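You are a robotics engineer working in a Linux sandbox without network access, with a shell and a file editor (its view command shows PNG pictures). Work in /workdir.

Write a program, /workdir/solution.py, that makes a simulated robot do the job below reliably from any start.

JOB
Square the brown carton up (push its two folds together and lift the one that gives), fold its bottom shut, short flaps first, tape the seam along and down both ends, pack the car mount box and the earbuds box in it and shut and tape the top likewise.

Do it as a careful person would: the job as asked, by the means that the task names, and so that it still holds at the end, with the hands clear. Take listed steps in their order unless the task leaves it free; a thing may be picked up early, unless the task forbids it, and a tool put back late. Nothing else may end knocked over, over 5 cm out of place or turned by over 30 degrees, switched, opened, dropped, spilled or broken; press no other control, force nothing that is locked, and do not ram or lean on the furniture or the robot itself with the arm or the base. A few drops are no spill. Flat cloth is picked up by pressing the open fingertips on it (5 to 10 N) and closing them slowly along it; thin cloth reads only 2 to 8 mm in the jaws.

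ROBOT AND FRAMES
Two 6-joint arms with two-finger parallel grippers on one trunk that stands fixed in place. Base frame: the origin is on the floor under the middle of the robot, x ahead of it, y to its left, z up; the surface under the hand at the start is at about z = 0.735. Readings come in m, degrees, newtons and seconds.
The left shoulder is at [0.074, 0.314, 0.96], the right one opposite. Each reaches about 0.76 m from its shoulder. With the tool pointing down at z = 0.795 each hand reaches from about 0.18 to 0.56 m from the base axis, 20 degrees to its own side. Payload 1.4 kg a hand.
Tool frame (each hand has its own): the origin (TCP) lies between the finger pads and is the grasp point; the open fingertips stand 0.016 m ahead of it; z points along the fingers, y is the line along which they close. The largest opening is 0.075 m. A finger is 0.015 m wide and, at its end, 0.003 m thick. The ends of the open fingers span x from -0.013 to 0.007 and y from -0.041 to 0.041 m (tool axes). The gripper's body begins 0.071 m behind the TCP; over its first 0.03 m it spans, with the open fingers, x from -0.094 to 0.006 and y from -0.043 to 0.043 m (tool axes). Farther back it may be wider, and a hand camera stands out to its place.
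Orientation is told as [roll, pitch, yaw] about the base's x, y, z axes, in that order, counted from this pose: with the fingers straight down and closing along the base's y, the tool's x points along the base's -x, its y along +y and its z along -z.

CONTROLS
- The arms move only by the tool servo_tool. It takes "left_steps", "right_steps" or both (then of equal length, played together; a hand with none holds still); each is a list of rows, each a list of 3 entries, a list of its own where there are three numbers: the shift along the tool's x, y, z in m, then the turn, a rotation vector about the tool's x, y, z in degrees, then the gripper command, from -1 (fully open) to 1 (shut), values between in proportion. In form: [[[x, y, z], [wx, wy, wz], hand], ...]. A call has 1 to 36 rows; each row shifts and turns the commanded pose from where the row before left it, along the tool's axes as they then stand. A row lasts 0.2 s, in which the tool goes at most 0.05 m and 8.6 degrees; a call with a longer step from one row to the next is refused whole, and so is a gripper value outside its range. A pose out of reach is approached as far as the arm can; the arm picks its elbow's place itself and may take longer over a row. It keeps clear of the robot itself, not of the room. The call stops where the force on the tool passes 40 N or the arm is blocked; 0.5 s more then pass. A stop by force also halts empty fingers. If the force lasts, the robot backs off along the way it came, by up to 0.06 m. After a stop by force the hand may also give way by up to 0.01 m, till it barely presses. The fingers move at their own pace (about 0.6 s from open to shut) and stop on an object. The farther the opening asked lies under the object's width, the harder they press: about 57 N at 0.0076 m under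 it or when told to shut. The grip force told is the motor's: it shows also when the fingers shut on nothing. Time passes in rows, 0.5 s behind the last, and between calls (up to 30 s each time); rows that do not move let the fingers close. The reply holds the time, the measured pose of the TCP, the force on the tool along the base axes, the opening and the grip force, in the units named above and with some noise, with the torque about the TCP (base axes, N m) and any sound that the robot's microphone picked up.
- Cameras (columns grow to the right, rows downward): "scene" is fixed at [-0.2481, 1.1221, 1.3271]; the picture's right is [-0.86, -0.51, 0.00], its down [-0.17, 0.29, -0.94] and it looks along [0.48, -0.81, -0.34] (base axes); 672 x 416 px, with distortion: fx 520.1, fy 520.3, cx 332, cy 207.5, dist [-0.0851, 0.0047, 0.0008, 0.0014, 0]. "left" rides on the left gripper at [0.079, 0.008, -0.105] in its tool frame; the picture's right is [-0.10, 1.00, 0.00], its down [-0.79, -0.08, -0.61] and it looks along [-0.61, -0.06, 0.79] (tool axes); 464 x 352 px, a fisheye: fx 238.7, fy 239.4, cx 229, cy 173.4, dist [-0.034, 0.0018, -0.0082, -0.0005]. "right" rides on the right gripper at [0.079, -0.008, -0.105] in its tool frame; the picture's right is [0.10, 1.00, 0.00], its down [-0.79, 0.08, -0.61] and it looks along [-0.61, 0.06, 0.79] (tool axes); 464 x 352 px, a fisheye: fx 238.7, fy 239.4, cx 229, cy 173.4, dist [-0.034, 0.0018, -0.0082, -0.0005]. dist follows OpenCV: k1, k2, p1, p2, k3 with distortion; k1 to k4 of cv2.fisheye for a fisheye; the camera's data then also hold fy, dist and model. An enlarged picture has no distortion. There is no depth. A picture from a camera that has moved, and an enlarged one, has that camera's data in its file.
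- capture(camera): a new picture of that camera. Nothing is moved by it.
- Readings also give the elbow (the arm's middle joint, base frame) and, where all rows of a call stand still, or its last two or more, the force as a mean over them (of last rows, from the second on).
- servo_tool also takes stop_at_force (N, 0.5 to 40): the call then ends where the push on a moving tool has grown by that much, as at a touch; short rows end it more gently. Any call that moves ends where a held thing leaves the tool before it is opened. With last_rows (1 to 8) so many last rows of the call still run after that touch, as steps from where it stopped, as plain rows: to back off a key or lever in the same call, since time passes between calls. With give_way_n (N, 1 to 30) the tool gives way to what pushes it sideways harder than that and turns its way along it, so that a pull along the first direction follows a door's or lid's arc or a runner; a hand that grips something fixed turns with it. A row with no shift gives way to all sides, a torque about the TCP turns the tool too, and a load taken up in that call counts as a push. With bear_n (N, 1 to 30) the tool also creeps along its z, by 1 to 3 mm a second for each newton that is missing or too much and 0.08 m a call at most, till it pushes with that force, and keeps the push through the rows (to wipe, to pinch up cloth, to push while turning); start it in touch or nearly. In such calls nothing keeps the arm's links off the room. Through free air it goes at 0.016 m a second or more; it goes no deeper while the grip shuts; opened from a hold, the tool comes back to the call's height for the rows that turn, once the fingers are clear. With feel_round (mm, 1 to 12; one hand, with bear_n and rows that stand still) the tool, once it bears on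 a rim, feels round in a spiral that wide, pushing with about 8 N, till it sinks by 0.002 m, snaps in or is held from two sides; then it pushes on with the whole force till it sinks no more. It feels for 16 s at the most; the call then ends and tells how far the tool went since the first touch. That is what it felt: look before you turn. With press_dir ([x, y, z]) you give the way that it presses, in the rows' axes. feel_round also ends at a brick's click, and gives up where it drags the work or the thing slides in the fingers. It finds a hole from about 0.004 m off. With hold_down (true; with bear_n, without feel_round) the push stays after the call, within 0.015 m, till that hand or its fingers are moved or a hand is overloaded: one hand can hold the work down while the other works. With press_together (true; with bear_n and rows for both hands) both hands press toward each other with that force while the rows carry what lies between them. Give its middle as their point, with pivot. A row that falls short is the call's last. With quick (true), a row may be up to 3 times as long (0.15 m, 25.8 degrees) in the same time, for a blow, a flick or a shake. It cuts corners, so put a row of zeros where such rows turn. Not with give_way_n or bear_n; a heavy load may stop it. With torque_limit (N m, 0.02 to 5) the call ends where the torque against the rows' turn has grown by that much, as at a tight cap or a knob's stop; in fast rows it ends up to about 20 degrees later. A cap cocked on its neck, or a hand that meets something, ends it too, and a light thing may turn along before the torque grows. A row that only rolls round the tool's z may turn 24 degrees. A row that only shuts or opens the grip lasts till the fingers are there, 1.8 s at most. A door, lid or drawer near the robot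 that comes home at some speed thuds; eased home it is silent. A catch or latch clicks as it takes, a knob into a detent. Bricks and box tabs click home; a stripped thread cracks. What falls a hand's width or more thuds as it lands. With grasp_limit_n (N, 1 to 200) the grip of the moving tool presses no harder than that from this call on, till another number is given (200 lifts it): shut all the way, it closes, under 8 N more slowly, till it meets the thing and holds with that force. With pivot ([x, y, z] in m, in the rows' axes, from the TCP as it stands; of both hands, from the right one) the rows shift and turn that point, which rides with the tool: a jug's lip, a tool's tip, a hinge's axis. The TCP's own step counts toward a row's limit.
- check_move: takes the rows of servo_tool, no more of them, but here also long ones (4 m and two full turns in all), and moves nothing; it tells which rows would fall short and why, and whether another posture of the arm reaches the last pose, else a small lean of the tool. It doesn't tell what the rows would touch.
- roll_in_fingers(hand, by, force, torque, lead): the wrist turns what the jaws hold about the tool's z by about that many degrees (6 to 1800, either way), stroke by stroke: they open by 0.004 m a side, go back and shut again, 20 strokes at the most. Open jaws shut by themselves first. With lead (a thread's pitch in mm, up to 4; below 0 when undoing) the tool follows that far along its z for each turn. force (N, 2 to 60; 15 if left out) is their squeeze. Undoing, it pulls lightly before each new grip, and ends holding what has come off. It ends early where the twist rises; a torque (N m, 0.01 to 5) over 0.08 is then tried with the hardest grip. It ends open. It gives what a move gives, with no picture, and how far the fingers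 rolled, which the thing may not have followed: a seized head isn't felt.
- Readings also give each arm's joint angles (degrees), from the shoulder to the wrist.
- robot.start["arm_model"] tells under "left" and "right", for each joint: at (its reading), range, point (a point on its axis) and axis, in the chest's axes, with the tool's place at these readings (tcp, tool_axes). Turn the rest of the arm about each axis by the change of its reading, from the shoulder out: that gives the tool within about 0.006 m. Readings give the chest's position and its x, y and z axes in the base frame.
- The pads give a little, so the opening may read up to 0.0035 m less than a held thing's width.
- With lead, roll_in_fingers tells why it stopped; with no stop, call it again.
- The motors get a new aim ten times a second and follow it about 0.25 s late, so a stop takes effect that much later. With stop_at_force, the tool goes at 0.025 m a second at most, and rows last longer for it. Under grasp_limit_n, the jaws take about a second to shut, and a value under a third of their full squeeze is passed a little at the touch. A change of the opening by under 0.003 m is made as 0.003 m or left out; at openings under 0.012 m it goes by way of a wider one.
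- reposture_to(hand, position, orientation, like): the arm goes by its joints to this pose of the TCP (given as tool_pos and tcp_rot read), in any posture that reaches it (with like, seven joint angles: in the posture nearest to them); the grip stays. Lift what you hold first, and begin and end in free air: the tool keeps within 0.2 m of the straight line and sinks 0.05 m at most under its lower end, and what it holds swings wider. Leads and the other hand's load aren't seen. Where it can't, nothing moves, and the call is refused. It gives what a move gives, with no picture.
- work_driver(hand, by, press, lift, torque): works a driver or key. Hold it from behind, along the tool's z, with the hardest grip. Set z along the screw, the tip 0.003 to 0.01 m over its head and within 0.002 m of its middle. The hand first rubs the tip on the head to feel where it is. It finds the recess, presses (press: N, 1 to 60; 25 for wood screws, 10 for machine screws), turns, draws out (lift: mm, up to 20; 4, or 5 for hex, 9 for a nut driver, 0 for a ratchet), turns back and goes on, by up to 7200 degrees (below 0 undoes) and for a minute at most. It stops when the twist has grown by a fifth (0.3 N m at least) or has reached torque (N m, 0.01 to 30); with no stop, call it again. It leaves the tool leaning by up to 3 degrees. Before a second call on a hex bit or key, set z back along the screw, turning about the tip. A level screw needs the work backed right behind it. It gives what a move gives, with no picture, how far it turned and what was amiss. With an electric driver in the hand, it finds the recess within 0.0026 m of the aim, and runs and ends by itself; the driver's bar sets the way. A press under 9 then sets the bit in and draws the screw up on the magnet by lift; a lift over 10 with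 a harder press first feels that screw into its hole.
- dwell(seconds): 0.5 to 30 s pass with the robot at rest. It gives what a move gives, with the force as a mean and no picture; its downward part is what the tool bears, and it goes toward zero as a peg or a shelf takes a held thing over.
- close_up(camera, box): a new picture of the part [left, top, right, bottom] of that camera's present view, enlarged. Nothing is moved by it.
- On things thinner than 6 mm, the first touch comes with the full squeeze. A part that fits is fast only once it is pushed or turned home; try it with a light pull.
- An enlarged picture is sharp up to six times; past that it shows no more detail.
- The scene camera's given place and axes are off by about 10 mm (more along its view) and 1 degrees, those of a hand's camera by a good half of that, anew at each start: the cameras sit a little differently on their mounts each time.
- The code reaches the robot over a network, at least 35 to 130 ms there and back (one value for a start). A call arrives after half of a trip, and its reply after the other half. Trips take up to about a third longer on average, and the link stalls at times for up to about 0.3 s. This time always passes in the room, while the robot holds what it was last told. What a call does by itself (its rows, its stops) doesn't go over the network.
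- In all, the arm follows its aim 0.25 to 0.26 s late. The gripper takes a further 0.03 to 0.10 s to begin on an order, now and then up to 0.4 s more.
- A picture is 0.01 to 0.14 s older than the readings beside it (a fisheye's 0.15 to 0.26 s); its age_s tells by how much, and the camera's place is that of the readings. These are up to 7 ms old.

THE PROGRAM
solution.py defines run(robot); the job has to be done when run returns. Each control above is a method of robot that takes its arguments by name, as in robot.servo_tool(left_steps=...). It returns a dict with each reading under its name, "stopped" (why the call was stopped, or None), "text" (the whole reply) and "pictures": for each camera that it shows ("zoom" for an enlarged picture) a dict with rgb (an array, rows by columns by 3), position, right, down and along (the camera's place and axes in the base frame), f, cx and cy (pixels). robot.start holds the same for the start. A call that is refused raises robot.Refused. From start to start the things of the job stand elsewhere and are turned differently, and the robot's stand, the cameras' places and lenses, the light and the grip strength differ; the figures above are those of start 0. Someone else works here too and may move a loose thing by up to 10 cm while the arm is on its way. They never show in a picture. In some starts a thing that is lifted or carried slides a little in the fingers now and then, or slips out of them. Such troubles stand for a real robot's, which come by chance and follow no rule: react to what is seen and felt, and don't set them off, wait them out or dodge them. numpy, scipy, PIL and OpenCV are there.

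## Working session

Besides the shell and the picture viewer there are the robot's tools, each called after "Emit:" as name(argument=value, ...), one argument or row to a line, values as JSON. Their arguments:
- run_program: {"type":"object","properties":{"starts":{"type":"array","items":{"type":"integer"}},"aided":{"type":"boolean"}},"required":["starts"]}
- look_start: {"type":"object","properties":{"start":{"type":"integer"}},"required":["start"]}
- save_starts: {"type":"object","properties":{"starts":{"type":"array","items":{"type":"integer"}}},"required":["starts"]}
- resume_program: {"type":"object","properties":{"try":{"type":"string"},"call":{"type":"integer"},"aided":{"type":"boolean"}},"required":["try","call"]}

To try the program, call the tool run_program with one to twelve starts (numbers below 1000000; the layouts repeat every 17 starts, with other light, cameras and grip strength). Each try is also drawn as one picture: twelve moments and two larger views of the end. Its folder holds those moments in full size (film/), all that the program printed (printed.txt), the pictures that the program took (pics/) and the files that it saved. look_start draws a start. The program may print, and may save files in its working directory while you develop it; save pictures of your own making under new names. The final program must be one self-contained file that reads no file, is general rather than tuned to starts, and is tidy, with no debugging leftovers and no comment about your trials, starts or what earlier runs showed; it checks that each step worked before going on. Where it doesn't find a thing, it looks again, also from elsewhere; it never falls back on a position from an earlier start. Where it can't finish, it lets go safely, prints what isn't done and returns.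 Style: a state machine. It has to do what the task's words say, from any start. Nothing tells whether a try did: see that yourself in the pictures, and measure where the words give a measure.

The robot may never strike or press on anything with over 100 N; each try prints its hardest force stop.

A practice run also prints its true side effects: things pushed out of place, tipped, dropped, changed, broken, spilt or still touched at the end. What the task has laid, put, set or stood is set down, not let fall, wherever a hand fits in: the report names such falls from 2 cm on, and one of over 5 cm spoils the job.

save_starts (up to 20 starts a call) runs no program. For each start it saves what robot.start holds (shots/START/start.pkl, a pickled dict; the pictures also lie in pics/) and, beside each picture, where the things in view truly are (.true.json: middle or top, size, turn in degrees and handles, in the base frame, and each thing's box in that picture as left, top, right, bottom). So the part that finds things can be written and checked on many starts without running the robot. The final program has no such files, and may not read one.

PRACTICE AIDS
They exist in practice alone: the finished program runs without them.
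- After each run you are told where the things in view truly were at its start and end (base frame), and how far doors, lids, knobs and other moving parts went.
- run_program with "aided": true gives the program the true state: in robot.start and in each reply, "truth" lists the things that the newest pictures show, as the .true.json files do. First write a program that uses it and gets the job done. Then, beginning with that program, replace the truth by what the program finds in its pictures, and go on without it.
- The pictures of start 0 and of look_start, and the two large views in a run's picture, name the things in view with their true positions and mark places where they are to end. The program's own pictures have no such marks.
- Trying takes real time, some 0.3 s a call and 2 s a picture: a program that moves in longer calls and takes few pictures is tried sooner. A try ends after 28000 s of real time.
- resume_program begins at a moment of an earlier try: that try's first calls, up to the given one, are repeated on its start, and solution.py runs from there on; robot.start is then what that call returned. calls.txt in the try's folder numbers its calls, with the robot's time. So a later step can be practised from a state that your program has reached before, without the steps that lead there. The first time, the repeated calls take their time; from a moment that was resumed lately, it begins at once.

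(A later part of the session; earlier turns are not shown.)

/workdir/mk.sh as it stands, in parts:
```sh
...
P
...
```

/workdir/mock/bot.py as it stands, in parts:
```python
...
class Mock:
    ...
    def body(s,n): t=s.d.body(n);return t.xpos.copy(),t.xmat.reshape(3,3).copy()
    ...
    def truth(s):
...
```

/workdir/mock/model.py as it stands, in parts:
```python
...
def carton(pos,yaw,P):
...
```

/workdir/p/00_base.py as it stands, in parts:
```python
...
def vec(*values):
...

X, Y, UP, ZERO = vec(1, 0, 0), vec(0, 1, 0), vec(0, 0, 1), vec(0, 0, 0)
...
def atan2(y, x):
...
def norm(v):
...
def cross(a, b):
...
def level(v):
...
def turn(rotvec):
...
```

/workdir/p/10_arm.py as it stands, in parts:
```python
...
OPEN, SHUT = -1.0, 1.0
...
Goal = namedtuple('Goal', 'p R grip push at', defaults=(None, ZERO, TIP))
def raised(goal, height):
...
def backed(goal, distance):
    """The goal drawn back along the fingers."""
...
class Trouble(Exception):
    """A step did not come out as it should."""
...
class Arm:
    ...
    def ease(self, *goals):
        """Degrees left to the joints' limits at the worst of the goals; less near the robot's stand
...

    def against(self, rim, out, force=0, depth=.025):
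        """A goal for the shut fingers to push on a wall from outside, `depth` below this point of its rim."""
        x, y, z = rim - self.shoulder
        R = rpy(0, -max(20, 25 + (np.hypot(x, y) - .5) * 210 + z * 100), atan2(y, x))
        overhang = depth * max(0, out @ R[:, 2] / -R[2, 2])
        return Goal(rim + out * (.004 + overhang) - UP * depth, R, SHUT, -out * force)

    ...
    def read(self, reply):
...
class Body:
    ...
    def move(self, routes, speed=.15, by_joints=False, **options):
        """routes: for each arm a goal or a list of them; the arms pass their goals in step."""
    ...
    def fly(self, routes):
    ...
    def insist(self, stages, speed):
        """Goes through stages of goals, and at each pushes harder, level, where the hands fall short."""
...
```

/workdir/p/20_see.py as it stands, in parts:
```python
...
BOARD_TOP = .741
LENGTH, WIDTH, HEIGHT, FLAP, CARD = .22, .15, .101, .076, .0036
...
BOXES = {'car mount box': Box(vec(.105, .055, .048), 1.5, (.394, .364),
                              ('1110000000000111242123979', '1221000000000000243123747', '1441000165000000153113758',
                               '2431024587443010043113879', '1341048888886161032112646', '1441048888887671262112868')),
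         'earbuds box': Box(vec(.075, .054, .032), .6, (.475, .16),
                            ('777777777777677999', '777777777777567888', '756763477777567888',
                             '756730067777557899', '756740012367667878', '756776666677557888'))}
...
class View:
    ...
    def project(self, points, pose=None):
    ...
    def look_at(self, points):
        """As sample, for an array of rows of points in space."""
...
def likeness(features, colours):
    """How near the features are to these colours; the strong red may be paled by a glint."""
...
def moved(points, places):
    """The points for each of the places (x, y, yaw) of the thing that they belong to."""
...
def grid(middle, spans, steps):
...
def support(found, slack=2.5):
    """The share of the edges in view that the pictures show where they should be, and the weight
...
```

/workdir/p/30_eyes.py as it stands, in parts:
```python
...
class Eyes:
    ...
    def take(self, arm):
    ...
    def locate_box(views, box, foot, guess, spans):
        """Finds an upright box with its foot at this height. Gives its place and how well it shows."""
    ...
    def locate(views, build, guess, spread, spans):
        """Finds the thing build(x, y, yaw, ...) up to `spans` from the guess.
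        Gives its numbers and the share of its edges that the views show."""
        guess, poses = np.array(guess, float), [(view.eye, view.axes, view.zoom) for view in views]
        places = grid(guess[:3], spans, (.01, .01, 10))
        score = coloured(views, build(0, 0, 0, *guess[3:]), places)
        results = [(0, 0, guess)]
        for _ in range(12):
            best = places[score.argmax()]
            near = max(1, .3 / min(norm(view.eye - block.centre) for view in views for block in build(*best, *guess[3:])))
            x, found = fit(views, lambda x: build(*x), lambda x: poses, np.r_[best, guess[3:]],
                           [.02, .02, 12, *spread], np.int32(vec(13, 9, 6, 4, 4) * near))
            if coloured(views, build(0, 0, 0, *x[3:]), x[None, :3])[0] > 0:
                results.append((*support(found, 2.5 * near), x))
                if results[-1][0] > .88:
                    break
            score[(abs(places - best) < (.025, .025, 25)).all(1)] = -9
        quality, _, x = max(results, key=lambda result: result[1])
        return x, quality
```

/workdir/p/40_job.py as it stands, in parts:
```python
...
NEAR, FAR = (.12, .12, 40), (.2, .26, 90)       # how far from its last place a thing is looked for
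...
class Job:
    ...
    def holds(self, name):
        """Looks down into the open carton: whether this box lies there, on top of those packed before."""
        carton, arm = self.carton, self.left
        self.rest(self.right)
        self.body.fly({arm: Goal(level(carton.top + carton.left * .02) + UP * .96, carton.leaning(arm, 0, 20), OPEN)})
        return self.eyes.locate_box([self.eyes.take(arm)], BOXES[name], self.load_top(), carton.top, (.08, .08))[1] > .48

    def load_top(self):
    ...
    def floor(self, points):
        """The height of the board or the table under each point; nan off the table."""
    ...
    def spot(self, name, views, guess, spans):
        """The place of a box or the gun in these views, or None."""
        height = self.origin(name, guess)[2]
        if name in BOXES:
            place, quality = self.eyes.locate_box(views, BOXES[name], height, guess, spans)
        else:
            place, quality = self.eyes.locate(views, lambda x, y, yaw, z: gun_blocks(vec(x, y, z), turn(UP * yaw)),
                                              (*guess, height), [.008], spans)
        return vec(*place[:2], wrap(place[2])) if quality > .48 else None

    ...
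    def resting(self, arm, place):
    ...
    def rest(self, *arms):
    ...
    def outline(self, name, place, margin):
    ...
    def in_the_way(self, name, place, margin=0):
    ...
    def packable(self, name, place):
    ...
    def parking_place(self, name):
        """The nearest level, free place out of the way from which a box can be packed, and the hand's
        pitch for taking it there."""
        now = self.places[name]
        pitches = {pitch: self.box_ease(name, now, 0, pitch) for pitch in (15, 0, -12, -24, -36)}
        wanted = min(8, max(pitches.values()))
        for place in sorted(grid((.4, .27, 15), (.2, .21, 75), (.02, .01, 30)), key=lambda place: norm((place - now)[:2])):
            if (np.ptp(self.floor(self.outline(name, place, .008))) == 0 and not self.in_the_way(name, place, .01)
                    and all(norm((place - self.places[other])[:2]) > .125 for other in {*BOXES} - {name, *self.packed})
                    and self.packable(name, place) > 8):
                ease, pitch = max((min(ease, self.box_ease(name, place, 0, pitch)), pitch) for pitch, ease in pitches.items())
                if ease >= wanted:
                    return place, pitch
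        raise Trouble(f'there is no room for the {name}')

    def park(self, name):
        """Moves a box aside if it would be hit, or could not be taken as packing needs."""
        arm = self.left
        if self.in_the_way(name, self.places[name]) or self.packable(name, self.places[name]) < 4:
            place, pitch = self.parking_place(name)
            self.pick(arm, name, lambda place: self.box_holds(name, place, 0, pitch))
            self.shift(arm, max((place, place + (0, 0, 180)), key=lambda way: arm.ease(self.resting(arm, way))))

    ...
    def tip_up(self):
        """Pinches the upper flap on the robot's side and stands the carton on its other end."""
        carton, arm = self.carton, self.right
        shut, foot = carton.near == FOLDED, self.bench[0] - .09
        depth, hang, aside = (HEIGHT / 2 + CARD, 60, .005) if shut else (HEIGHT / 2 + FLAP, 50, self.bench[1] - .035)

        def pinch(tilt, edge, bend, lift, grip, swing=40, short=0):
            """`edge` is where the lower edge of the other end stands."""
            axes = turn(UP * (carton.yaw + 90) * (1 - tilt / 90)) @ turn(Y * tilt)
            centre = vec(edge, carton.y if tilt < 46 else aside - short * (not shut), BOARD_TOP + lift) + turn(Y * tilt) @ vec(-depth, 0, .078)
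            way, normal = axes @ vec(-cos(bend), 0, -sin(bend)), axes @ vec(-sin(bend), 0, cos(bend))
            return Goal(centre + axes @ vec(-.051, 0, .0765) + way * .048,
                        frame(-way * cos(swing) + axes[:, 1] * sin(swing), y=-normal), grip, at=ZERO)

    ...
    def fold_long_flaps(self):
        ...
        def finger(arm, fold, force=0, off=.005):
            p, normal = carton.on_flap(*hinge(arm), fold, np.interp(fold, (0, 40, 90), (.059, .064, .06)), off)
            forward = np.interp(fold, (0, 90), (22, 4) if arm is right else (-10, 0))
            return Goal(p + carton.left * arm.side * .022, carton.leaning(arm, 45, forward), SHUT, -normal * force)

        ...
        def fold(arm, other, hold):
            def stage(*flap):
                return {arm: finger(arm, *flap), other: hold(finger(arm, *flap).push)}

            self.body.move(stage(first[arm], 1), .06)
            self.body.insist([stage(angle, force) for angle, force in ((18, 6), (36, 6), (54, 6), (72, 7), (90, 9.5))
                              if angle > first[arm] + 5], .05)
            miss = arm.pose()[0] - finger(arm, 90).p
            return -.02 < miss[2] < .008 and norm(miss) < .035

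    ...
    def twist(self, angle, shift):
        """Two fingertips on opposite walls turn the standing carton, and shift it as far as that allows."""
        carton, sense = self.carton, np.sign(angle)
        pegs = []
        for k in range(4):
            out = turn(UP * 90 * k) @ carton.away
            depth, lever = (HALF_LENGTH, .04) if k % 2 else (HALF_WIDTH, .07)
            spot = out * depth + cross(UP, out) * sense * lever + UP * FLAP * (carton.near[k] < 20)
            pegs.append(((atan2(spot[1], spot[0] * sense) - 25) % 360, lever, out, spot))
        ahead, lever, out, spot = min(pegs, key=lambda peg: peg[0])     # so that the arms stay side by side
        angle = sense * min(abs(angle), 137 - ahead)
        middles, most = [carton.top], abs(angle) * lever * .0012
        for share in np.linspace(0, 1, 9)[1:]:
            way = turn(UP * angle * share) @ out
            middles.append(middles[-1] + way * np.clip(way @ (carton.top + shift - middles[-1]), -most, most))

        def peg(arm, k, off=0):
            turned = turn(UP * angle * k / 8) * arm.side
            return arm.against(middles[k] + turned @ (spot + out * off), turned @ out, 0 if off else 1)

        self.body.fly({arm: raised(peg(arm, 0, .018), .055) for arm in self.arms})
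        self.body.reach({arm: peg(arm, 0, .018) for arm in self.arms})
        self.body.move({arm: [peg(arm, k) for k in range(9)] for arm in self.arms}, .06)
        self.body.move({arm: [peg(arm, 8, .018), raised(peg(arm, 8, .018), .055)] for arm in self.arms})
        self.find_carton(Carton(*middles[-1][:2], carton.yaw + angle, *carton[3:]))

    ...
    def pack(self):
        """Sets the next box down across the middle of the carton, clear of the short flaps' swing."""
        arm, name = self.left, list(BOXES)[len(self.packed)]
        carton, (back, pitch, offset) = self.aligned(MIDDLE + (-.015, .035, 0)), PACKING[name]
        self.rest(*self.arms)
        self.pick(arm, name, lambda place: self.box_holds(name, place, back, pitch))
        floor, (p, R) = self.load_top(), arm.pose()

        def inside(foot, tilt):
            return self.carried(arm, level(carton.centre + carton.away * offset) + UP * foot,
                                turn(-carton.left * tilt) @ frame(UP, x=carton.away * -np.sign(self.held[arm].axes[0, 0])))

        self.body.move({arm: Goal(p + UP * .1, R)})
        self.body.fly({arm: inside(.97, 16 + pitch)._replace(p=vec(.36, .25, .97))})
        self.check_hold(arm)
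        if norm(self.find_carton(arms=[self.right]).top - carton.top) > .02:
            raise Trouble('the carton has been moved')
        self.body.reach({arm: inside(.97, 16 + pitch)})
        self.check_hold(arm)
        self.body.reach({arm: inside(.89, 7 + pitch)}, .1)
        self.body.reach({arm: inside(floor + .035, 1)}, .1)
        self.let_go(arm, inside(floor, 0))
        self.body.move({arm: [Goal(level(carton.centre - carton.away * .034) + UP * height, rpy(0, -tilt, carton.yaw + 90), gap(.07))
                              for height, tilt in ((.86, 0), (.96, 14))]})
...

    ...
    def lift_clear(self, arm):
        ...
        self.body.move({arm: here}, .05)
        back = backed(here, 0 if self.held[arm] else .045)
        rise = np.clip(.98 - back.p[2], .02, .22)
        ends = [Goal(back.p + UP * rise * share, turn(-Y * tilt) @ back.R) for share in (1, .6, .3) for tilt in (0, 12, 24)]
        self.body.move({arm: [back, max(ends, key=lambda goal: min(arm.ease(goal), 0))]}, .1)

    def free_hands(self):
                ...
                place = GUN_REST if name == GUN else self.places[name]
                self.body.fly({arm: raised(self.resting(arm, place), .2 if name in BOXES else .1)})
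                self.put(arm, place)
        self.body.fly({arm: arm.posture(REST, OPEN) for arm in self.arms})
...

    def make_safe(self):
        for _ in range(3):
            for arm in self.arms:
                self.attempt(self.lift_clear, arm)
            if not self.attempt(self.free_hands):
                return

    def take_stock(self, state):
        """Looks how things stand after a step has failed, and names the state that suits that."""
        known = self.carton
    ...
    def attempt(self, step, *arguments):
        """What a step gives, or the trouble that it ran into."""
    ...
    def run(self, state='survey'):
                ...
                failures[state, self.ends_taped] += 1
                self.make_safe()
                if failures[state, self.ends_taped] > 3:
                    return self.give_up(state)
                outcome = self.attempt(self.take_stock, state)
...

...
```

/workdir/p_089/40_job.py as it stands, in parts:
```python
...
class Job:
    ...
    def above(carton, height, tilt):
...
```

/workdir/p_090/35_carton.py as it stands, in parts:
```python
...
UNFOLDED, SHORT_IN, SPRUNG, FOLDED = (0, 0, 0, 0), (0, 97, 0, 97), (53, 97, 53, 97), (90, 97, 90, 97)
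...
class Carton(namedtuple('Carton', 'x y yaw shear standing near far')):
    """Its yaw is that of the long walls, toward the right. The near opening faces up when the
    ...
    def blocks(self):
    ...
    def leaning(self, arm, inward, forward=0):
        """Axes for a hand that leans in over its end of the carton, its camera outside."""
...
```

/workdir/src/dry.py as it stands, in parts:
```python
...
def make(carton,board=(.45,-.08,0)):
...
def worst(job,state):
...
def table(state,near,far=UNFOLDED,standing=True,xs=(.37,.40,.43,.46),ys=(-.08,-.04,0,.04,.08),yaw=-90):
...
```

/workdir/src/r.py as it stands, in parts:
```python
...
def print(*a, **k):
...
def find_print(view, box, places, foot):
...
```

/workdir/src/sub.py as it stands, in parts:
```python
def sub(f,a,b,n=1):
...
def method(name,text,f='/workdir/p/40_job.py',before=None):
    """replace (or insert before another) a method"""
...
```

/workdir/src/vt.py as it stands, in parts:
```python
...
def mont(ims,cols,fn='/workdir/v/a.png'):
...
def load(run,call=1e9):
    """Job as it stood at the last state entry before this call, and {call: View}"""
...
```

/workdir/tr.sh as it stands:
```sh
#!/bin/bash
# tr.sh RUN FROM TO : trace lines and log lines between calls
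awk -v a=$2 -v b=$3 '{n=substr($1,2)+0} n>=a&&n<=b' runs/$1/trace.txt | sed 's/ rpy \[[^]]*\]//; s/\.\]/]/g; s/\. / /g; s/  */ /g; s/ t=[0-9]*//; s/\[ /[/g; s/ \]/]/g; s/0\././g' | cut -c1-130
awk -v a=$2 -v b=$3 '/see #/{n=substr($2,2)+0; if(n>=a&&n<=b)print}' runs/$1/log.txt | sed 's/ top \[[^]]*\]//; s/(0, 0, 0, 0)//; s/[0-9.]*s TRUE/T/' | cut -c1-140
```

```bash
cd /workdir && cp -r p p_093 && cat > src/e1.py <<'E'
exec(open('/workdir/src/sub.py').read())
sub('e','''        results = [(0, 0, guess)]
        for _ in range(12):
            best = places[score.argmax()]
''','''        results, best = [(0, 0, guess)], guess[:3]
        for count in range(40):
''')
sub('e','''                results.append((*support(found, 2.5 * near), x))
                if results[-1][0] > .88:
                    break
            score[(abs(places - best) < (.025, .025, 25)).all(1)] = -9
        quality, _, x = max(results, key=lambda result: result[1])
        return x, quality''','''                results.append((*support(found, 2.5 * near), x))
            quality, _, x = max(results, key=lambda result: result[1])
            if quality > (.88 if count < 12 else .55):
                break
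            score[(abs(places - best) < (.025, .025, 25)).all(1)] = -9
            best = places[score.argmax()]
        return x, quality''')
sub('j','''        return self.eyes.locate_box([self.eyes.take(arm)], BOXES[name], self.load_top(), carton.top, (.08, .08))[1] > .48
''','''        view, places = self.eyes.take(arm), grid((*carton[:2], 180), (.045, .06, 174), (.005, .005, 12))
        return any(find_print(view, BOXES[name], places, foot)[1] > .5 for foot in (self.load_top(), BOARD_TOP + CARD))
''')
sub('j','''whether this box lies there, on top of those packed before."""''','''whether this box lies in it."""''')
sub('j','''            raise Trouble('the carton has been moved')
''','''            raise Trouble('the carton has been moved')
        self.rest(self.right)
''')
sub('j','''            spot = out * depth + cross(UP, out) * sense * lever + UP * FLAP * (carton.near[k] < 20)
            pegs.append(((atan2(spot[1], spot[0] * sense) - 25) % 360, lever, out, spot))
        ahead, lever, out, spot = min(''','''            spot = out * depth + cross(UP, out) * sense * lever
            pegs.append(((atan2(spot[1], spot[0] * sense) - 25) % 360, lever, out, spot, UP * FLAP * (carton.near[k] < 20)))
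        ahead, lever, out, spot, rim = min(''')
sub('j','''arm.against(middles[k] + turned @ (spot + out * off),''','''arm.against(middles[k] + rim + turned @ (spot + out * off),''')
sub('j','''        shut, foot = carton.near == FOLDED, self.bench[0] - .09
        depth, hang, aside = (HEIGHT / 2 + CARD, 60, .005) if shut else (HEIGHT / 2 + FLAP, 50, self.bench[1] - .035)
''','''        shut = carton.near == FOLDED
        depth, hang, foot, aside = ((HEIGHT / 2 + CARD, 60, self.bench[0] - .06, .005) if shut else
                                    (HEIGHT / 2 + FLAP, 50, self.bench[0] - .09, self.bench[1] - .035))
''')
sub('j','''np.interp(fold, (0, 40, 90), (.059, .064, .06))''','''np.interp(fold, (0, 36, 72, 90), (.059, .061, .052, .056))''')
sub('j','''            self.body.insist([stage(angle, force) for angle, force in ((18, 6), (36, 6), (54, 6), (72, 7), (90, 9.5))
                              if angle > first[arm] + 5], .05)''','''            self.body.insist([stage(angle, force * min(1, (angle - first[arm]) / 18)) for angle, force in (
                (18, 6), (36, 6), (54, 6.5), (72, 7.5), (90, 10)) if angle > first[arm]], .05)''')
# recovery
sub('j','''        back = backed(here, 0 if self.held[arm] else .045)
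        rise = np.clip(.98 - back.p[2], .02, .22)
        ends = [Goal(back.p + UP * rise * share, turn(-Y * tilt) @ back.R) for share in (1, .6, .3) for tilt in (0, 12, 24)]
        self.body.move({arm: [back, max(ends, key=lambda goal: min(arm.ease(goal), 0))]}, .1)
''','''        back = backed(here, 0 if self.held[arm] else .045)
        self.body.move({arm: [back, arm.above(back, np.clip(.98 - back.p[2], .02, .22))]}, .1)
''')
sub('j','''                self.body.fly({arm: raised(self.resting(arm, place), .2 if name in BOXES else .1)})
''','''                self.body.fly({arm: arm.above(self.resting(arm, place), .2 if name in BOXES else .1)})
''')
sub('a','''    def against(self, rim''','''    def above(self, goal, height):
        """The goal raised as nearly so high as the arm can, with the hand tilted if need be."""
        return max((raised(goal, height * share)._replace(R=turn(-Y * tilt) @ goal.R)
                    for share in (1, .6, .3) for tilt in (0, 12, 24)), key=lambda high: min(self.ease(high), 0))

    def against(self, rim''')
sub('j','''    def make_safe(self):
        for _ in range(3):
            for arm in self.arms:
                self.attempt(self.lift_clear, arm)
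            if not self.attempt(self.free_hands):
                return
''','''    def make_safe(self):
        """Whether the hands could be emptied."""
        for _ in range(3):
            for arm in self.arms:
                self.attempt(self.lift_clear, arm)
            if not self.attempt(self.free_hands):
                break
        return not any(self.held.values())
''')
sub('j','''                self.make_safe()
                if failures[state, self.ends_taped] > 3:
''','''                if not self.make_safe() or failures[state, self.ends_taped] > 3:
''')
sub('j','''        for place in sorted(grid((.4, .27, 15), (.2, .21, 75), (.02, .01, 30)), key=lambda place: norm((place - now)[:2])):
            if (np.ptp(self.floor(self.outline(name, place, .008))) == 0 and not self.in_the_way(name, place, .01)
                    and all(norm((place - self.places[other])[:2]) > .125 for other in {*BOXES} - {name, *self.packed})
                    and self.packable(name, place) > 8):
''','''        places = sorted(grid((.4, .27, 15), (.2, .21, 75), (.02, .01, 30)), key=lambda place: norm((place - now)[:2]))
        for (apart, margin), place in itertools.product(((.125, 8), (.1, 5)), places):
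            if (np.ptp(self.floor(self.outline(name, place, .008))) == 0 and not self.in_the_way(name, place, .01)
                    and all(norm((place - self.places[other])[:2]) > apart for other in {*BOXES} - {name, *self.packed})
                    and self.packable(name, place) > margin):
''')
sub('j','''        if self.in_the_way(name, self.places[name]) or self.packable(name, self.places[name]) < 4:''','''        if self.in_the_way(name, self.places[name], -.02 * bool(self.ends_taped)) or self.packable(name, self.places[name]) < 4:''')
E
python3 src/e1.py; cat > src/t1.py <<'E'
exec(open('/workdir/src/vt.py').read())
for run,calls in (('093_start20',(469,)),('093_start26',(380,)),('093_start33',(378,)),('093_start14',(405,374)),('093_start27',(437,))):
    job,V=load(run,calls[0]-5); c=job.carton
    for k in calls:
        v=V[k]; places=grid((*c[:2], 180), (.045, .06, 174), (.005, .005, 12)); t0=time.time()
        print(run,k,[(n[:3],round(f,3),*[np.round(x,2) for x in find_print(v,BOXES[n],places,f)]) for n in BOXES for f in (.7446,.7926)][::1], round(time.time()-t0,1))
for run,calls in (('093_start18',(333,335,337,339)),('093_start24',(312,314,316,318))):
    job,V=load(run,calls[0]); c=job.carton
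    for k in calls:
        job.views=[V[k]]
        for d in ((0,0,0),(.07,.07,10),(-.06,.08,-15)):
            t0=time.time(); x,q=job.eyes.locate(job.views,lambda *x: Carton(*x,*c[4:]).blocks(),np.r_[np.array(c[:3])+d,90],[8],NEAR); print(x.round(2),round(q,2),round(time.time()-t0,1),end=' | ')
        print()
E
python3 src/t1.py | sed 's/np.float64//g; s/array//g; s/  */ /g'; cat src/dry.py | tail -40
```

```text
093_start20 469 [('car', 0.745, ([ 0.39, 0.01, 355. ]), (0.12)), ('car', 0.793, ([0.4 , 0.05, 9. ]), (0.1)), ('ear', 0.745, ([ 0.39, 0.07, 270. ]), (0.34)), ('ear', 0.793, ([0.42, 0.07, 2. ]), (0.32))] 1.9
093_start26 380 [('car', 0.745, ([ 0.34, 0.02, 89. ]), (0.37)), ('car', 0.793, ([ 0.35, 0.04, 180. ]), (0.29)), ('ear', 0.745, ([ 0.4 , 0.02, 89. ]), (0.41)), ('ear', 0.793, ([ 0.37, 0.02, 181. ]), (0.46))] 1.8
093_start33 378 [('car', 0.745, ([ 0.34, 0.02, 85. ]), (0.32)), ('car', 0.793, ([ 0.34, 0.03, 88. ]), (0.19)), ('ear', 0.745, ([ 0.4 , 0.03, 92. ]), (0.39)), ('ear', 0.793, ([ 0.42, 0.07, 356. ]), (0.45))] 1.9
093_start14 405 [('car', 0.745, ([ 0.42, 0.03, 88. ]), (0.27)), ('car', 0.793, ([ 0.4 , 0.04, 89. ]), (0.18)), ('ear', 0.745, ([ 0.38, 0.07, 268. ]), (0.36)), ('ear', 0.793, ([ 0.42, 0.07, 355. ]), (0.48))] 1.8
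093_start14 374 [('car', 0.745, ([ 0.37, 0.02, 178. ]), (0.77)), ('car', 0.793, ([ 0.38, 0.04, 87. ]), (0.47)), ('ear', 0.745, ([ 0.43, 0.05, 160. ]), (0.08)), ('ear', 0.793, ([ 0.43, 0.07, 357. ]), (0.46))] 1.8
093_start27 437 [('car', 0.745, ([ 0.42, 0.02, 96. ]), (0.22)), ('car', 0.793, ([0.41, 0.04, 8. ]), (0.15)), ('ear', 0.745, ([ 0.4 , 0.04, 333. ]), (0.33)), ('ear', 0.793, ([ 0.38, 0.02, 359. ]), (0.56))] 1.8
[ 0.39 0.03 -90.11 89.94] 0.85 0.5 | [ 0.39 0.03 -90.11 89.94] 0.85 0.9 | [ 0.33 0.11 -104.84 90. ] 0 1.5 | 
[ 0.38 0.03 -90.27 90.87] 0.8 0.5 | [ 0.38 0.03 -90.19 91.28] 0.8 0.5 | [ 0.38 0.03 -90.21 91.18] 0.8 0.6 | 
[ 0.38 0.03 -89.87 89.48] 0.86 0.5 | [ 0.38 0.03 -89.96 89.41] 0.87 0.5 | [ 0.38 0.03 -89.86 88.97] 0.82 0.5 | 
[ 0.38 0.03 -90.38 91.03] 0.86 0.5 | [ 0.37 0.03 -80.47 95.72] 0.43 1.6 | [ 0.33 0.11 -104.84 90. ] 0 1.6 | 
[ 0.39 0.03 -90.23 89.38] 0.85 0.6 | [ 0.39 0.03 -90.23 89.38] 0.85 1.0 | [ 0.32 0.1 -106.02 90. ] 0 1.6 | 
[ 0.38 0.03 -90.4 90.92] 0.86 0.5 | [ 0.38 0.03 -90.46 91.48] 0.83 0.5 | [ 0.38 0.03 -90.42 91.31] 0.86 0.5 | 
[ 0.38 0.02 -90.66 88.52] 0.81 0.5 | [ 0.38 0.02 -90.62 88.58] 0.81 0.5 | [ 0.38 0.02 -90.58 88.61] 0.81 0.5 | 
[ 0.39 0.03 -90.22 89.08] 0.83 0.5 | [ 0.39 0.03 -90.23 89.19] 0.81 1.3 | [ 0.35 0.03 -101.37 85.99] 0.48 1.6 | 
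"""kinematic dry run: margins of every planned point"""
import glob,pickle,types,sys,os
for f in sorted(glob.glob('/workdir/p/[0-9]*.py')): exec(open(f).read())
np.set_printoptions(precision=3,suppress=True,linewidth=220)
ST=pickle.load(open('/workdir/shots/0/start.pkl','rb'))
LOG=[];angles=lambda R:Rotation.from_matrix(R @ TOOL_DOWN).as_euler('xyz', degrees=True)
_j=Arm.joints
def where():
    f=sys._getframe(2)
    while f and (f.f_code.co_name in('move','fly','leg','duration','<listcomp>','<genexpr>','<dictcomp>','joints','play','insist','reach','grip','max') ): f=f.f_back
    return '%s:%d'%(f.f_code.co_name,f.f_lineno)
def joints(s,g):
    LOG.append((s.ease(g),s.name[0],where(),g.p.round(3),angles(g.R).round(),_j(s,g).round()));return _j(s,g)
Arm.joints=joints
def play(s,plans,**o):
    for a,pl in plans.items():
        a.q,a.lead,a.grip=pl[-1];a.read_joints=a.q.copy();a.opening=(1-a.grip)/2*.075
        if o.get('grasp_limit_n') and a.grip==SHUT: a.opening=s.width
    s.time+=len(pl)*.2+.7;s.sounds+='rip'
Body.play=play;Body.wait=lambda s,t:setattr(s,'time',s.time+t)
def make(carton,board=(.45,-.08,0)):
    job=Job(types.SimpleNamespace(start=ST));job.board=vec(*board);job.bench=vec(.435,-.01,0);job.carton=carton;job.right.wall=board[1]-.6
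    job.eyes.take=lambda a:types.SimpleNamespace(covered=lambda b:0,pattern=lambda m:0)
    job.match=lambda st,sp:(1,st[0]);job.holds=lambda n:True;job.check_hold=lambda a:None;job.taped=lambda *a:True
    def spot(name,v,g,s): job.body.width=.023 if name==GUN else .054;return np.array(g)
    job.spot=spot;job.places={GUN:GUN_REST.copy(),'car mount box':vec(.4,.3,10),'earbuds box':vec(.3,.42,30)};job.gun_home=vec(.36,-.55,10)
    for a in job.arms: a.q=vec(*REST);a.read_joints=a.q.copy()
    return job
def worst(job,state):
    del LOG[:]
    try: getattr(job,state)()
    except Trouble as t: print('T',t,end=' ')
    return min([l for l in LOG if 'find_c' not in l[2]],key=lambda l:l[0])
def table(state,near,far=UNFOLDED,standing=True,xs=(.37,.40,.43,.46),ys=(-.08,-.04,0,.04,.08),yaw=-90):
    print(state,'ys',ys)
    for x in xs:
        W=[worst(make(Carton(x,y,yaw,90,standing,near,far)),state) for y in ys]
        print(' x %.3f'%x,' '.join('%4.0f %s %-22s'%w[:3] for w in W))
```

```bash
cd /workdir && cat > src/t1.py <<'E'
exec(open('/workdir/src/vt.py').read())
def area(job,v,name,h):
    c=job.carton; box=BOXES[name]
    P=level(c.top)+UP*h+grid(ZERO,(.1,.07,0),[.004]*3)@vec(c.left,c.away,UP)
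    (f,),(t,)=v.look_at(P[None]); f=f[t]
    return [round(float((likeness(f,box.colour)*(f[:,2]>np.median(f[:,2])+d)).sum()*.004**2/box.size[:2].prod()),2) for d in (0,.3,.5)]
import glob
for s in (12,14,17,18,19,20,24,25,26,27,33):
    tr=[int(l.split()[0][1:])+1 for l in open(f'/workdir/runs/093_start{s}/trace.txt') if ' holds:' in l]
    for k in tr[:3]:
        job,V=load(f'093_start{s}',k)
        v=V[k]; print(s,k,job.packed,[(n[:3],area(job,v,n,h),v.truth.get(n,{}).get('centre',[0,0,0])[1:]) for n,h in zip(BOXES,(.793,.825))])
E
python3 src/t1.py
```

```text
14 374 [] [('car', [0.39, 0.31, 0.25], [0.028, 0.769]), ('ear', [0.01, 0.0, 0.0], [0.286, 0.751])]
14 405 ['car mount box'] [('car', [0.1, 0.09, 0.07], [0.028, 0.769]), ('ear', [0.19, 0.14, 0.09], [0.031, 0.809])]
20 438 [] [('car', [0.37, 0.29, 0.11], [0.015, 0.769]), ('ear', [0.01, 0.0, 0.0], [0.219, 0.757])]
20 469 ['car mount box'] [('car', [0.07, 0.05, 0.02], [0.015, 0.769]), ('ear', [0.16, 0.11, 0.06], [0.022, 0.809])]
20 482 ['car mount box'] [('car', [0.07, 0.04, 0.03], [0.015, 0.769]), ('ear', [0.15, 0.1, 0.06], [0.022, 0.809])]
24 358 [] [('car', [0.0, 0.0, 0.0], [0.209, 0.768]), ('ear', [0.01, 0.0, 0.0], [0.306, 0.757])]
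25 414 [] [('car', [0.01, 0.0, 0.0], [0.245, 0.765]), ('ear', [0.01, 0.0, 0.0], [0.396, 0.751])]
26 349 [] [('car', [0.35, 0.22, 0.18], [0.014, 0.769]), ('ear', [0.01, 0.0, 0.0], [0.254, 0.757])]
26 380 ['car mount box'] [('car', [0.04, 0.02, 0.01], [0.014, 0.769]), ('ear', [0.16, 0.13, 0.13], [0.019, 0.809])]
26 393 ['car mount box'] [('car', [0.03, 0.02, 0.02], [0.014, 0.769]), ('ear', [0.18, 0.15, 0.12], [0.019, 0.809])]
27 406 [] [('car', [0.45, 0.37, 0.24], [0.014, 0.77]), ('ear', [0.01, 0.0, 0.0], [0.276, 0.751])]
27 437 ['car mount box'] [('car', [0.11, 0.1, 0.05], [0.014, 0.769]), ('ear', [0.23, 0.18, 0.15], [0.017, 0.809])]
33 347 [] [('car', [0.37, 0.24, 0.2], [0.018, 0.769]), ('ear', [0.01, 0.0, 0.0], [0.223, 0.757])]
33 378 ['car mount box'] [('car', [0.04, 0.03, 0.02], [0.018, 0.769]), ('ear', [0.19, 0.16, 0.11], [0.024, 0.809])]
33 391 ['car mount box'] [('car', [0.04, 0.04, 0.02], [0.018, 0.769]), ('ear', [0.13, 0.09, 0.08], [0.024, 0.809])]
```

```bash
cd /workdir && cat > src/e1.py <<'E'
exec(open('/workdir/src/sub.py').read())
method('holds','''    def holds(self, name):
        """Looks down into the open carton: whether the box's colour shows there, lighter than the card."""
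        carton, arm, box = self.carton, self.left, BOXES[name]
        self.rest(self.right)
        self.body.fly({arm: Goal(level(carton.top + carton.left * .02) + UP * .96, carton.leaning(arm, 0, 20), OPEN)})
        points = grid(UP * (self.load_top() + box.size[2]), (.1, .07, 0), [.004] * 3) @ vec(carton.left, carton.away, UP)
        features, trusted = self.eyes.take(arm).look_at(level(carton.top) + points[None])
        light = features[..., 2] > np.median(features[..., 2][trusted])
        return (likeness(features, box.colour) * light * trusted).sum() * .004 ** 2 > .05 * box.size[:2].prod()
''')
E
python3 src/e1.py; cat > src/t2.py <<'E'
exec(open('/workdir/src/dry.py').read())
for x in (.43,.445,.46):
    print(x,[ '%.0f %s %s'%worst(make(Carton(x,y,-90,90,False,FOLDED,UNFOLDED)),'tip_up')[:3] for y in (0,.025,.04)])
table('pack',UNFOLDED,FOLDED,xs=(.39,.41,.43),ys=(-.02,.02,.05))
table('fold_long_flaps',SHORT_IN,xs=(.39,.42,.45),ys=(-.04,0,.04))
E
python3 src/t2.py; HALT=0 ./mk.sh none 093_start17:347 093_start30:118
```

```text
0.43 ['4 r tip_up:445', '4 r tip_up:446', '4 r tip_up:446']
0.445 ['12 r tip_up:445', '12 r tip_up:445', '12 r tip_up:445']
0.46 ['18 l tip_up:444', '18 l tip_up:444', '18 l tip_up:444']
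pack ys (-0.02, 0.02, 0.05)
 x 0.390    9 l pack:764                 14 l pack:764                 17 l pack:764              
 x 0.410    7 l pack:764                 13 l pack:764                 16 l pack:764              
 x 0.430    3 l pack:764                 11 l pack:764                 15 l pack:766              
fold_long_flaps ys (-0.04, 0, 0.04)
 x 0.390   13 r look:57                  14 l look:57                  13 l look:57               
 x 0.420   11 l look:57                  12 l look:57                  11 r look:57               
 x 0.450    9 r look:57                   9 l look:57                   9 l look:57               093_start17:347 turn_over 570.8
093_start30:118 fold_short_flaps 200.8
```

Emit:
resume_program(
  try="runs/093_start17",
  call=347,
  aided=true,
)

```text
start 17: the program ran to its end; ended at 1005 s after 257 calls; force stops 0; side effects: none; picture: runs/094_start17/film.png
truly, at the start (base frame, m): brown carton middle [0.435, -0.01, 0.743], turned -90.0 degrees; car mount box middle [0.335, 0.273, 0.765], turned -138.0 degrees; brown carton inside top [0.39, -0.01, 0.819], turned -90.0 degrees; earbuds box middle [0.555, 0.281, 0.757], turned 176.0 degrees; red tape gun middle [0.479, -0.436, 0.77], turned 10.0 degrees; brown carton right bottom flap middle [0.35, -0.195, 0.745], turned to -0.0 degrees (shut 90.0, open 0.0); brown carton back bottom flap middle [0.346, -0.16, 0.752], turned to 0.0 degrees (shut 90.0, open 0.0); brown carton back wall middle [0.435, -0.16, 0.752], turned to 178.0 degrees (shut 90.0, open 0.0); brown carton back top flap middle [0.524, -0.16, 0.752], turned to 0.0 degrees (shut 90.0, open 0.0); short pink lead middle [0.518, 0.689, 0.737]
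truly, at the end (base frame, m): brown carton middle [0.488, 0.007, 0.793], turned -89.0 degrees; brown carton left wall middle [0.409, 0.117, 0.793], turned to 89.9 degrees (shut 90.0, open 0.0); brown carton left top flap middle [0.41, 0.079, 0.832], turned to 101.8 degrees (shut 90.0, open 0.0); brown carton right wall middle [0.414, -0.107, 0.793], turned to 89.9 degrees (shut 90.0, open 0.0); brown carton right top flap middle [0.413, -0.069, 0.832], turned to 101.6 degrees (shut 90.0, open 0.0); red tape gun middle [0.482, -0.434, 0.77], turned 11.0 degrees; brown carton back top flap middle [0.373, 0.004, 0.843], turned to 90.8 degrees (shut 90.0, open 0.0); brown carton front top flap middle [0.45, 0.006, 0.843], turned to 91.0 degrees (shut 90.0, open 0.0); brown carton back wall middle [0.334, 0.003, 0.793], turned to 90.1 degrees (shut 90.0, open 0.0); packing board middle [0.485, -0.085, 0.738], turned -90.0 degrees
truly, parts that move: brown carton right bottom flap turns from 90 (shut) to 0 (open) degrees: -0 at the start, -0.1 to 168.6 on the way, 99 at the end; brown carton back bottom flap turns from 90 (shut) to 0 (open) degrees: 0 at the start, -15 to 91.3 on the way, 90 at the end; brown carton back wall turns from 90 (shut) to 0 (open) degrees: 178 at the start, 45 to 178 on the way, 90.1 at the end; brown carton back top flap turns from 90 (shut) to 0 (open) degrees: 0 at the start, -9.7 to 91.1 on the way, 90.8 at the end; brown carton front top flap turns from 90 (shut) to 0 (open) degrees: 0 at the start, -3.3 to 91.1 on the way, 91 at the end; brown carton left top flap turns from 90 (shut) to 0 (open) degrees: 0 at the start, 0 to 167.5 on the way, 101.8 at the end; brown carton left wall turns from 90 (shut) to 0 (open) degrees: 2 at the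 start, 2 to 135 on the way, 89.9 at the end; brown carton front bottom flap turns from 90 (shut) to 0 (open) degrees: 0 at the start, -0.5 to 91.2 on the way, 90.3 at the end
```

```bash
cd /workdir && awk '/== place_flat/{exit} {print}' runs/093_start25/log.txt | cut -c1-130 | tail -32; ./tr.sh 093_start25 92 106; ./tr.sh 093_start27 18 26;  awk '/== place_flat/{exit} {print}' runs/093_start27/log.txt | cut -c1-130 | head -12
```

```text
!! reach right [ 0.322 -0.308  1.02 ] [-4. -3. -0.] [ 0.  5. 86. 86. 94.  0.] 1.7
== make_room t=49 call 35
  spot #37 car mount box [   0.443    0.182 -164.   ] ([0.443, 0.188, 0.765], -74.0)
  spot #39 car mount box [   0.443    0.179 -164.   ] ([0.443, 0.188, 0.765], -74.0)
  spot #41 car mount box [   0.444    0.181 -164.   ] ([0.443, 0.188, 0.765], -74.0)
  spot #43 car mount box [   0.444    0.18  -164.   ] ([0.443, 0.188, 0.765], -74.0)
  spot #54 car mount box [  0.439   0.22  179.   ] ([0.439, 0.227, 0.765], -90.0)
  spot #56 earbuds box [  0.596   0.197 -18.   ] ([0.594, 0.204, 0.757], 74.0)
  spot #58 earbuds box [  0.595   0.198 -18.   ] ([0.594, 0.204, 0.757], 74.0)
  spot #60 earbuds box [  0.567   0.208 162.   ] ([0.594, 0.204, 0.757], 74.0)
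  spot #63 earbuds box [  0.574   0.205 167.   ] ([0.594, 0.204, 0.757], 74.0)
  spot #65 earbuds box [  0.595   0.195 -18.   ] ([0.594, 0.204, 0.757], 74.0)
  spot #68 earbuds box [  0.596   0.197 -18.   ] ([0.594, 0.204, 0.757], 74.0)
  spot #70 earbuds box [  0.567   0.205 165.   ] ([0.594, 0.204, 0.757], 74.0)
  spot #73 earbuds box [  0.595   0.195 -17.   ] ([0.594, 0.204, 0.757], 74.0)
TROUBLE t=82 call 74 the earbuds box does not stay where it is seen
make_room: the earbuds box does not stay where it is seen
== make_room t=91 call 81
  spot #83 earbuds box [  0.594   0.195 -18.   ] ([0.594, 0.204, 0.757], 74.0)
  spot #85 earbuds box [  0.596   0.195 -18.   ] ([0.594, 0.204, 0.757], 74.0)
  spot #87 earbuds box [  0.566   0.206 162.   ] ([0.594, 0.204, 0.757], 74.0)
  spot #90 earbuds box [  0.573   0.203 164.   ] ([0.594, 0.204, 0.757], 74.0)
  spot #92 earbuds box [  0.568   0.203 165.   ] ([0.594, 0.204, 0.757], 74.0)
  spot #94 earbuds box [  0.568   0.204 166.   ] ([0.594, 0.204, 0.757], 74.0)
  spot #105 earbuds box [ 0.544  0.392 -4.   ] ([0.547, 0.396, 0.751], 87.0)
TROUBLE t=114 call 105 the earbuds box is not where it was put
make_room: the earbuds box is not where it was put
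== make_room t=123 call 112
  spot #114 earbuds box [ 0.552  0.392 -4.   ] ([0.547, 0.396, 0.751], 87.0)
  spot #116 earbuds box [ 0.552  0.389 -4.   ] ([0.547, 0.396, 0.751], 87.0)
  spot #118 earbuds box [ 0.551  0.39  -4.   ] ([0.547, 0.396, 0.751], 87.0)
  spot #129 earbuds box [0.515 0.391 0.   ] ([0.516, 0.396, 0.751], 91.0)
#93 approach:1086 l n=1 p [.546 .209 .778] err [0 0 -0] rot [-0 0 -0] F [-2 1 2] o .075 L4/0
#95 pick:1097 l n=4 p [.566 .204 .746] err [-2 1 -1] rot [0 0 0] F [-5 1 2] o .075 L5/0
#96 pick:1098 l n=6 p [.567 .204 .746] err [-0 1 -1] rot [-0 0 0] F [-2 0 0] o .053 L4/0
#98 shift:1154 l n=4 p [.533 .212 .816] err [0 -1 1] rot [-0 -0 0] F [5 -0 -2] o .053 L7/0
#99 put:1144 l n=7 p [.478 .391 .794] err [-1 1 2] rot [0 0 0] F [4 0 -2] o .053 L8/2
#100 let_go:1134 l n=3 p [.518 .391 .754] err [-2 1 -1] rot [0 0 -0] F [-5 -1 1] o .053 L8/1
#101 let_go:1135 l n=3 p [.521 .391 .734] err [1 1 -1] rot [0 0 0] F [-3 -1 1] o .053 L2/0
#102 let_go:1138 l n=1 p [.521 .391 .734] err [1 1 -1] rot [0 0 0] F [-0 -1 3] o .053 L17/2
#103 let_go:1139 l n=4 p [.52 .397 .734] err [-0 7 -1] rot [1 0 1] F [-1 0 3] o .075 L18/2
#104 put:1146 l n=4 p [.457 .392 .824] err [2 2 0] rot [0 -0 0] F [5 1 -2] o .075 L6/0
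#106 lift_clear:1716 l n=1 p [.455 .393 .829] err [-2 0 -1] rot [-0 0 -0] F [1 0 -0] o .075 L3/0
#19 approach:1086 l n=16 p [.312 .148 .868] err [-1 1 -2] rot [0 0 -0] F [1 -0 -0] o .075 L2/0
#21 approach:1086 l n=2 p [.297 .145 .829] err [-2 3 -1] rot [0 0 0] F [-2 2 0] o .075 L4/0
#23 approach:1086 l n=1 p [.288 .139 .8] err [-2 2 0] rot [0 0 0] F [-1 2 2] o .075 L5/0
#25 pick:1097 l n=4 p [.288 .135 .786] err [7 2 23] rot [-0 0 0] F [3 5 19] o .074 L30/1
#26 lift_clear:1716 l n=3 p [.288 .136 .79] err [0 2 3] rot [-0 0 0] F [-1 0 -2] o .075 L8/1
== survey t=0 call 0
  spot #17 car mount box [   0.285    0.139 -164.   ] ([0.289, 0.134, 0.765], -74.0)
  spot #17 earbuds box [  0.405   0.029 -99.   ] ([0.412, 0.028, 0.757], -9.0)
  spot #18 tape gun [ 0.289 -0.632 11.787] ([0.285, -0.631, 0.77], 10.0)
== make_room t=20 call 18
  spot #20 car mount box [   0.282    0.137 -164.   ] ([0.289, 0.134, 0.765], -74.0)
  spot #22 car mount box [   0.28     0.134 -165.   ] ([0.289, 0.134, 0.765], -74.0)
  spot #24 car mount box [   0.281    0.133 -165.   ] ([0.273, 0.08, 0.765], -72.0)
TROUBLE t=36 call 25 the left hand is held up
make_room: the left hand is held up
!! reach right [ 0.322 -0.305  1.023] [-1. -3.  3.] [ 1.  6. 84. 87. 91. -3.] 1.4
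== make_room t=45 call 32
```

```bash
cd /workdir && cat > src/t1.py <<'E'
exec(open('/workdir/src/vt.py').read())
job,V=load('093_start25',60); box=BOXES['earbuds box']; ims=[]
for k in (58,60,63,65,92,94):
    v=V[k]; im=cv2.resize(np.ascontiguousarray(v.lens['rgb'][...,::-1]),None,fx=1.5,fy=1.5)
    for pl,col in (((.595,.197,-18),(0,255,0)),((.568,.205,164),(0,0,255))):
        p,q=find_print(v,box,grid(pl,(.004,.004,4),(.002,.002,2)),.741); print(k,p,round(q,2),end=' | ')
        C=moved(vec((-1,-1,1),(1,-1,1),(1,1,1),(-1,1,1))*box.size*(.5,.5,1)+UP*.741,p[None])[0]
        cv2.polylines(im,[np.int32(v.project(C)*1.5)],True,col,1)
    print(job.eyes.locate_box([v],box,.741,vec(.595,.197,-18),NEAR))
    ims.append(im[:400,100:600])
mont(ims,3)
E
python3 src/t1.py
```

```text
58 [  0.595   0.198 -18.   ] 0.86 | 58 [  0.569   0.205 165.   ] 0.6 | (array([  0.595,   0.198, 342.   ]), np.float64(0.8581975698471069))
60 [  0.591   0.198 -18.   ] 0.47 | 60 [  0.566   0.207 162.   ] 0.59 | (array([  0.567,   0.208, 162.   ]), np.float64(0.5891631245613098))
63 [  0.6     0.197 -17.   ] 0.76 | 63 [  0.573   0.204 167.   ] 0.52 | (array([  0.574,   0.206, 164.   ]), np.float64(0.49601203203201294))
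65 [  0.595   0.195 -18.   ] 0.88 | 65 [  0.568   0.202 166.   ] 0.56 | (array([  0.595,   0.195, 342.   ]), np.float64(0.8757612705230713))
92 [  0.593   0.196 -18.   ] 0.88 | 92 [  0.568   0.203 165.   ] 0.59 | (array([  0.593,   0.196, 342.   ]), np.float64(0.8788480162620544))
94 [  0.593   0.196 -17.   ] 0.78 | 94 [  0.568   0.203 166.   ] 0.55 | (array([  0.568,   0.204, 166.   ]), np.float64(0.5491408109664917))
```

View /workdir/v/a.png

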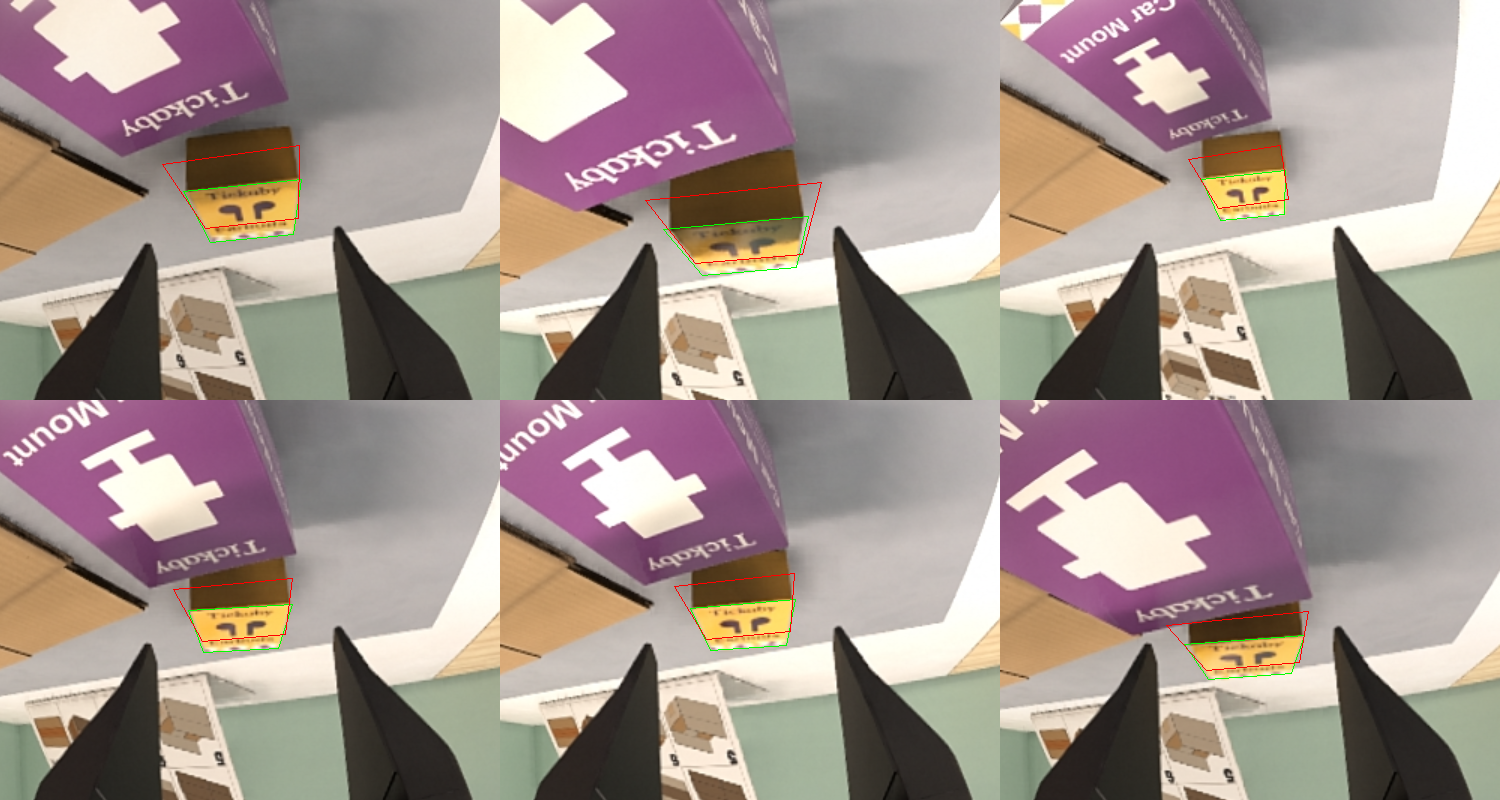

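```bash
cd /workdir && cat > src/e1.py <<'E'
exec(open('/workdir/src/sub.py').read())
sub('j','''            place, quality = self.eyes.locate_box(views, BOXES[name], height, guess, spans)
''','''            place, quality = self.eyes.locate_box(views, BOXES[name], height, guess, spans)
            if spans is NEAR:       # it has most likely stayed where it was
                stayed, match = find_print(views[0], BOXES[name], grid(guess, (.012, .012, 12), (.004, .004, 6)), height)
                place, quality = (stayed, 1) if match > max(.42, quality - .2) else (place, quality)
''')
E
python3 src/e1.py; HALT=0 ./mk.sh none
```

```text
(no output)
```

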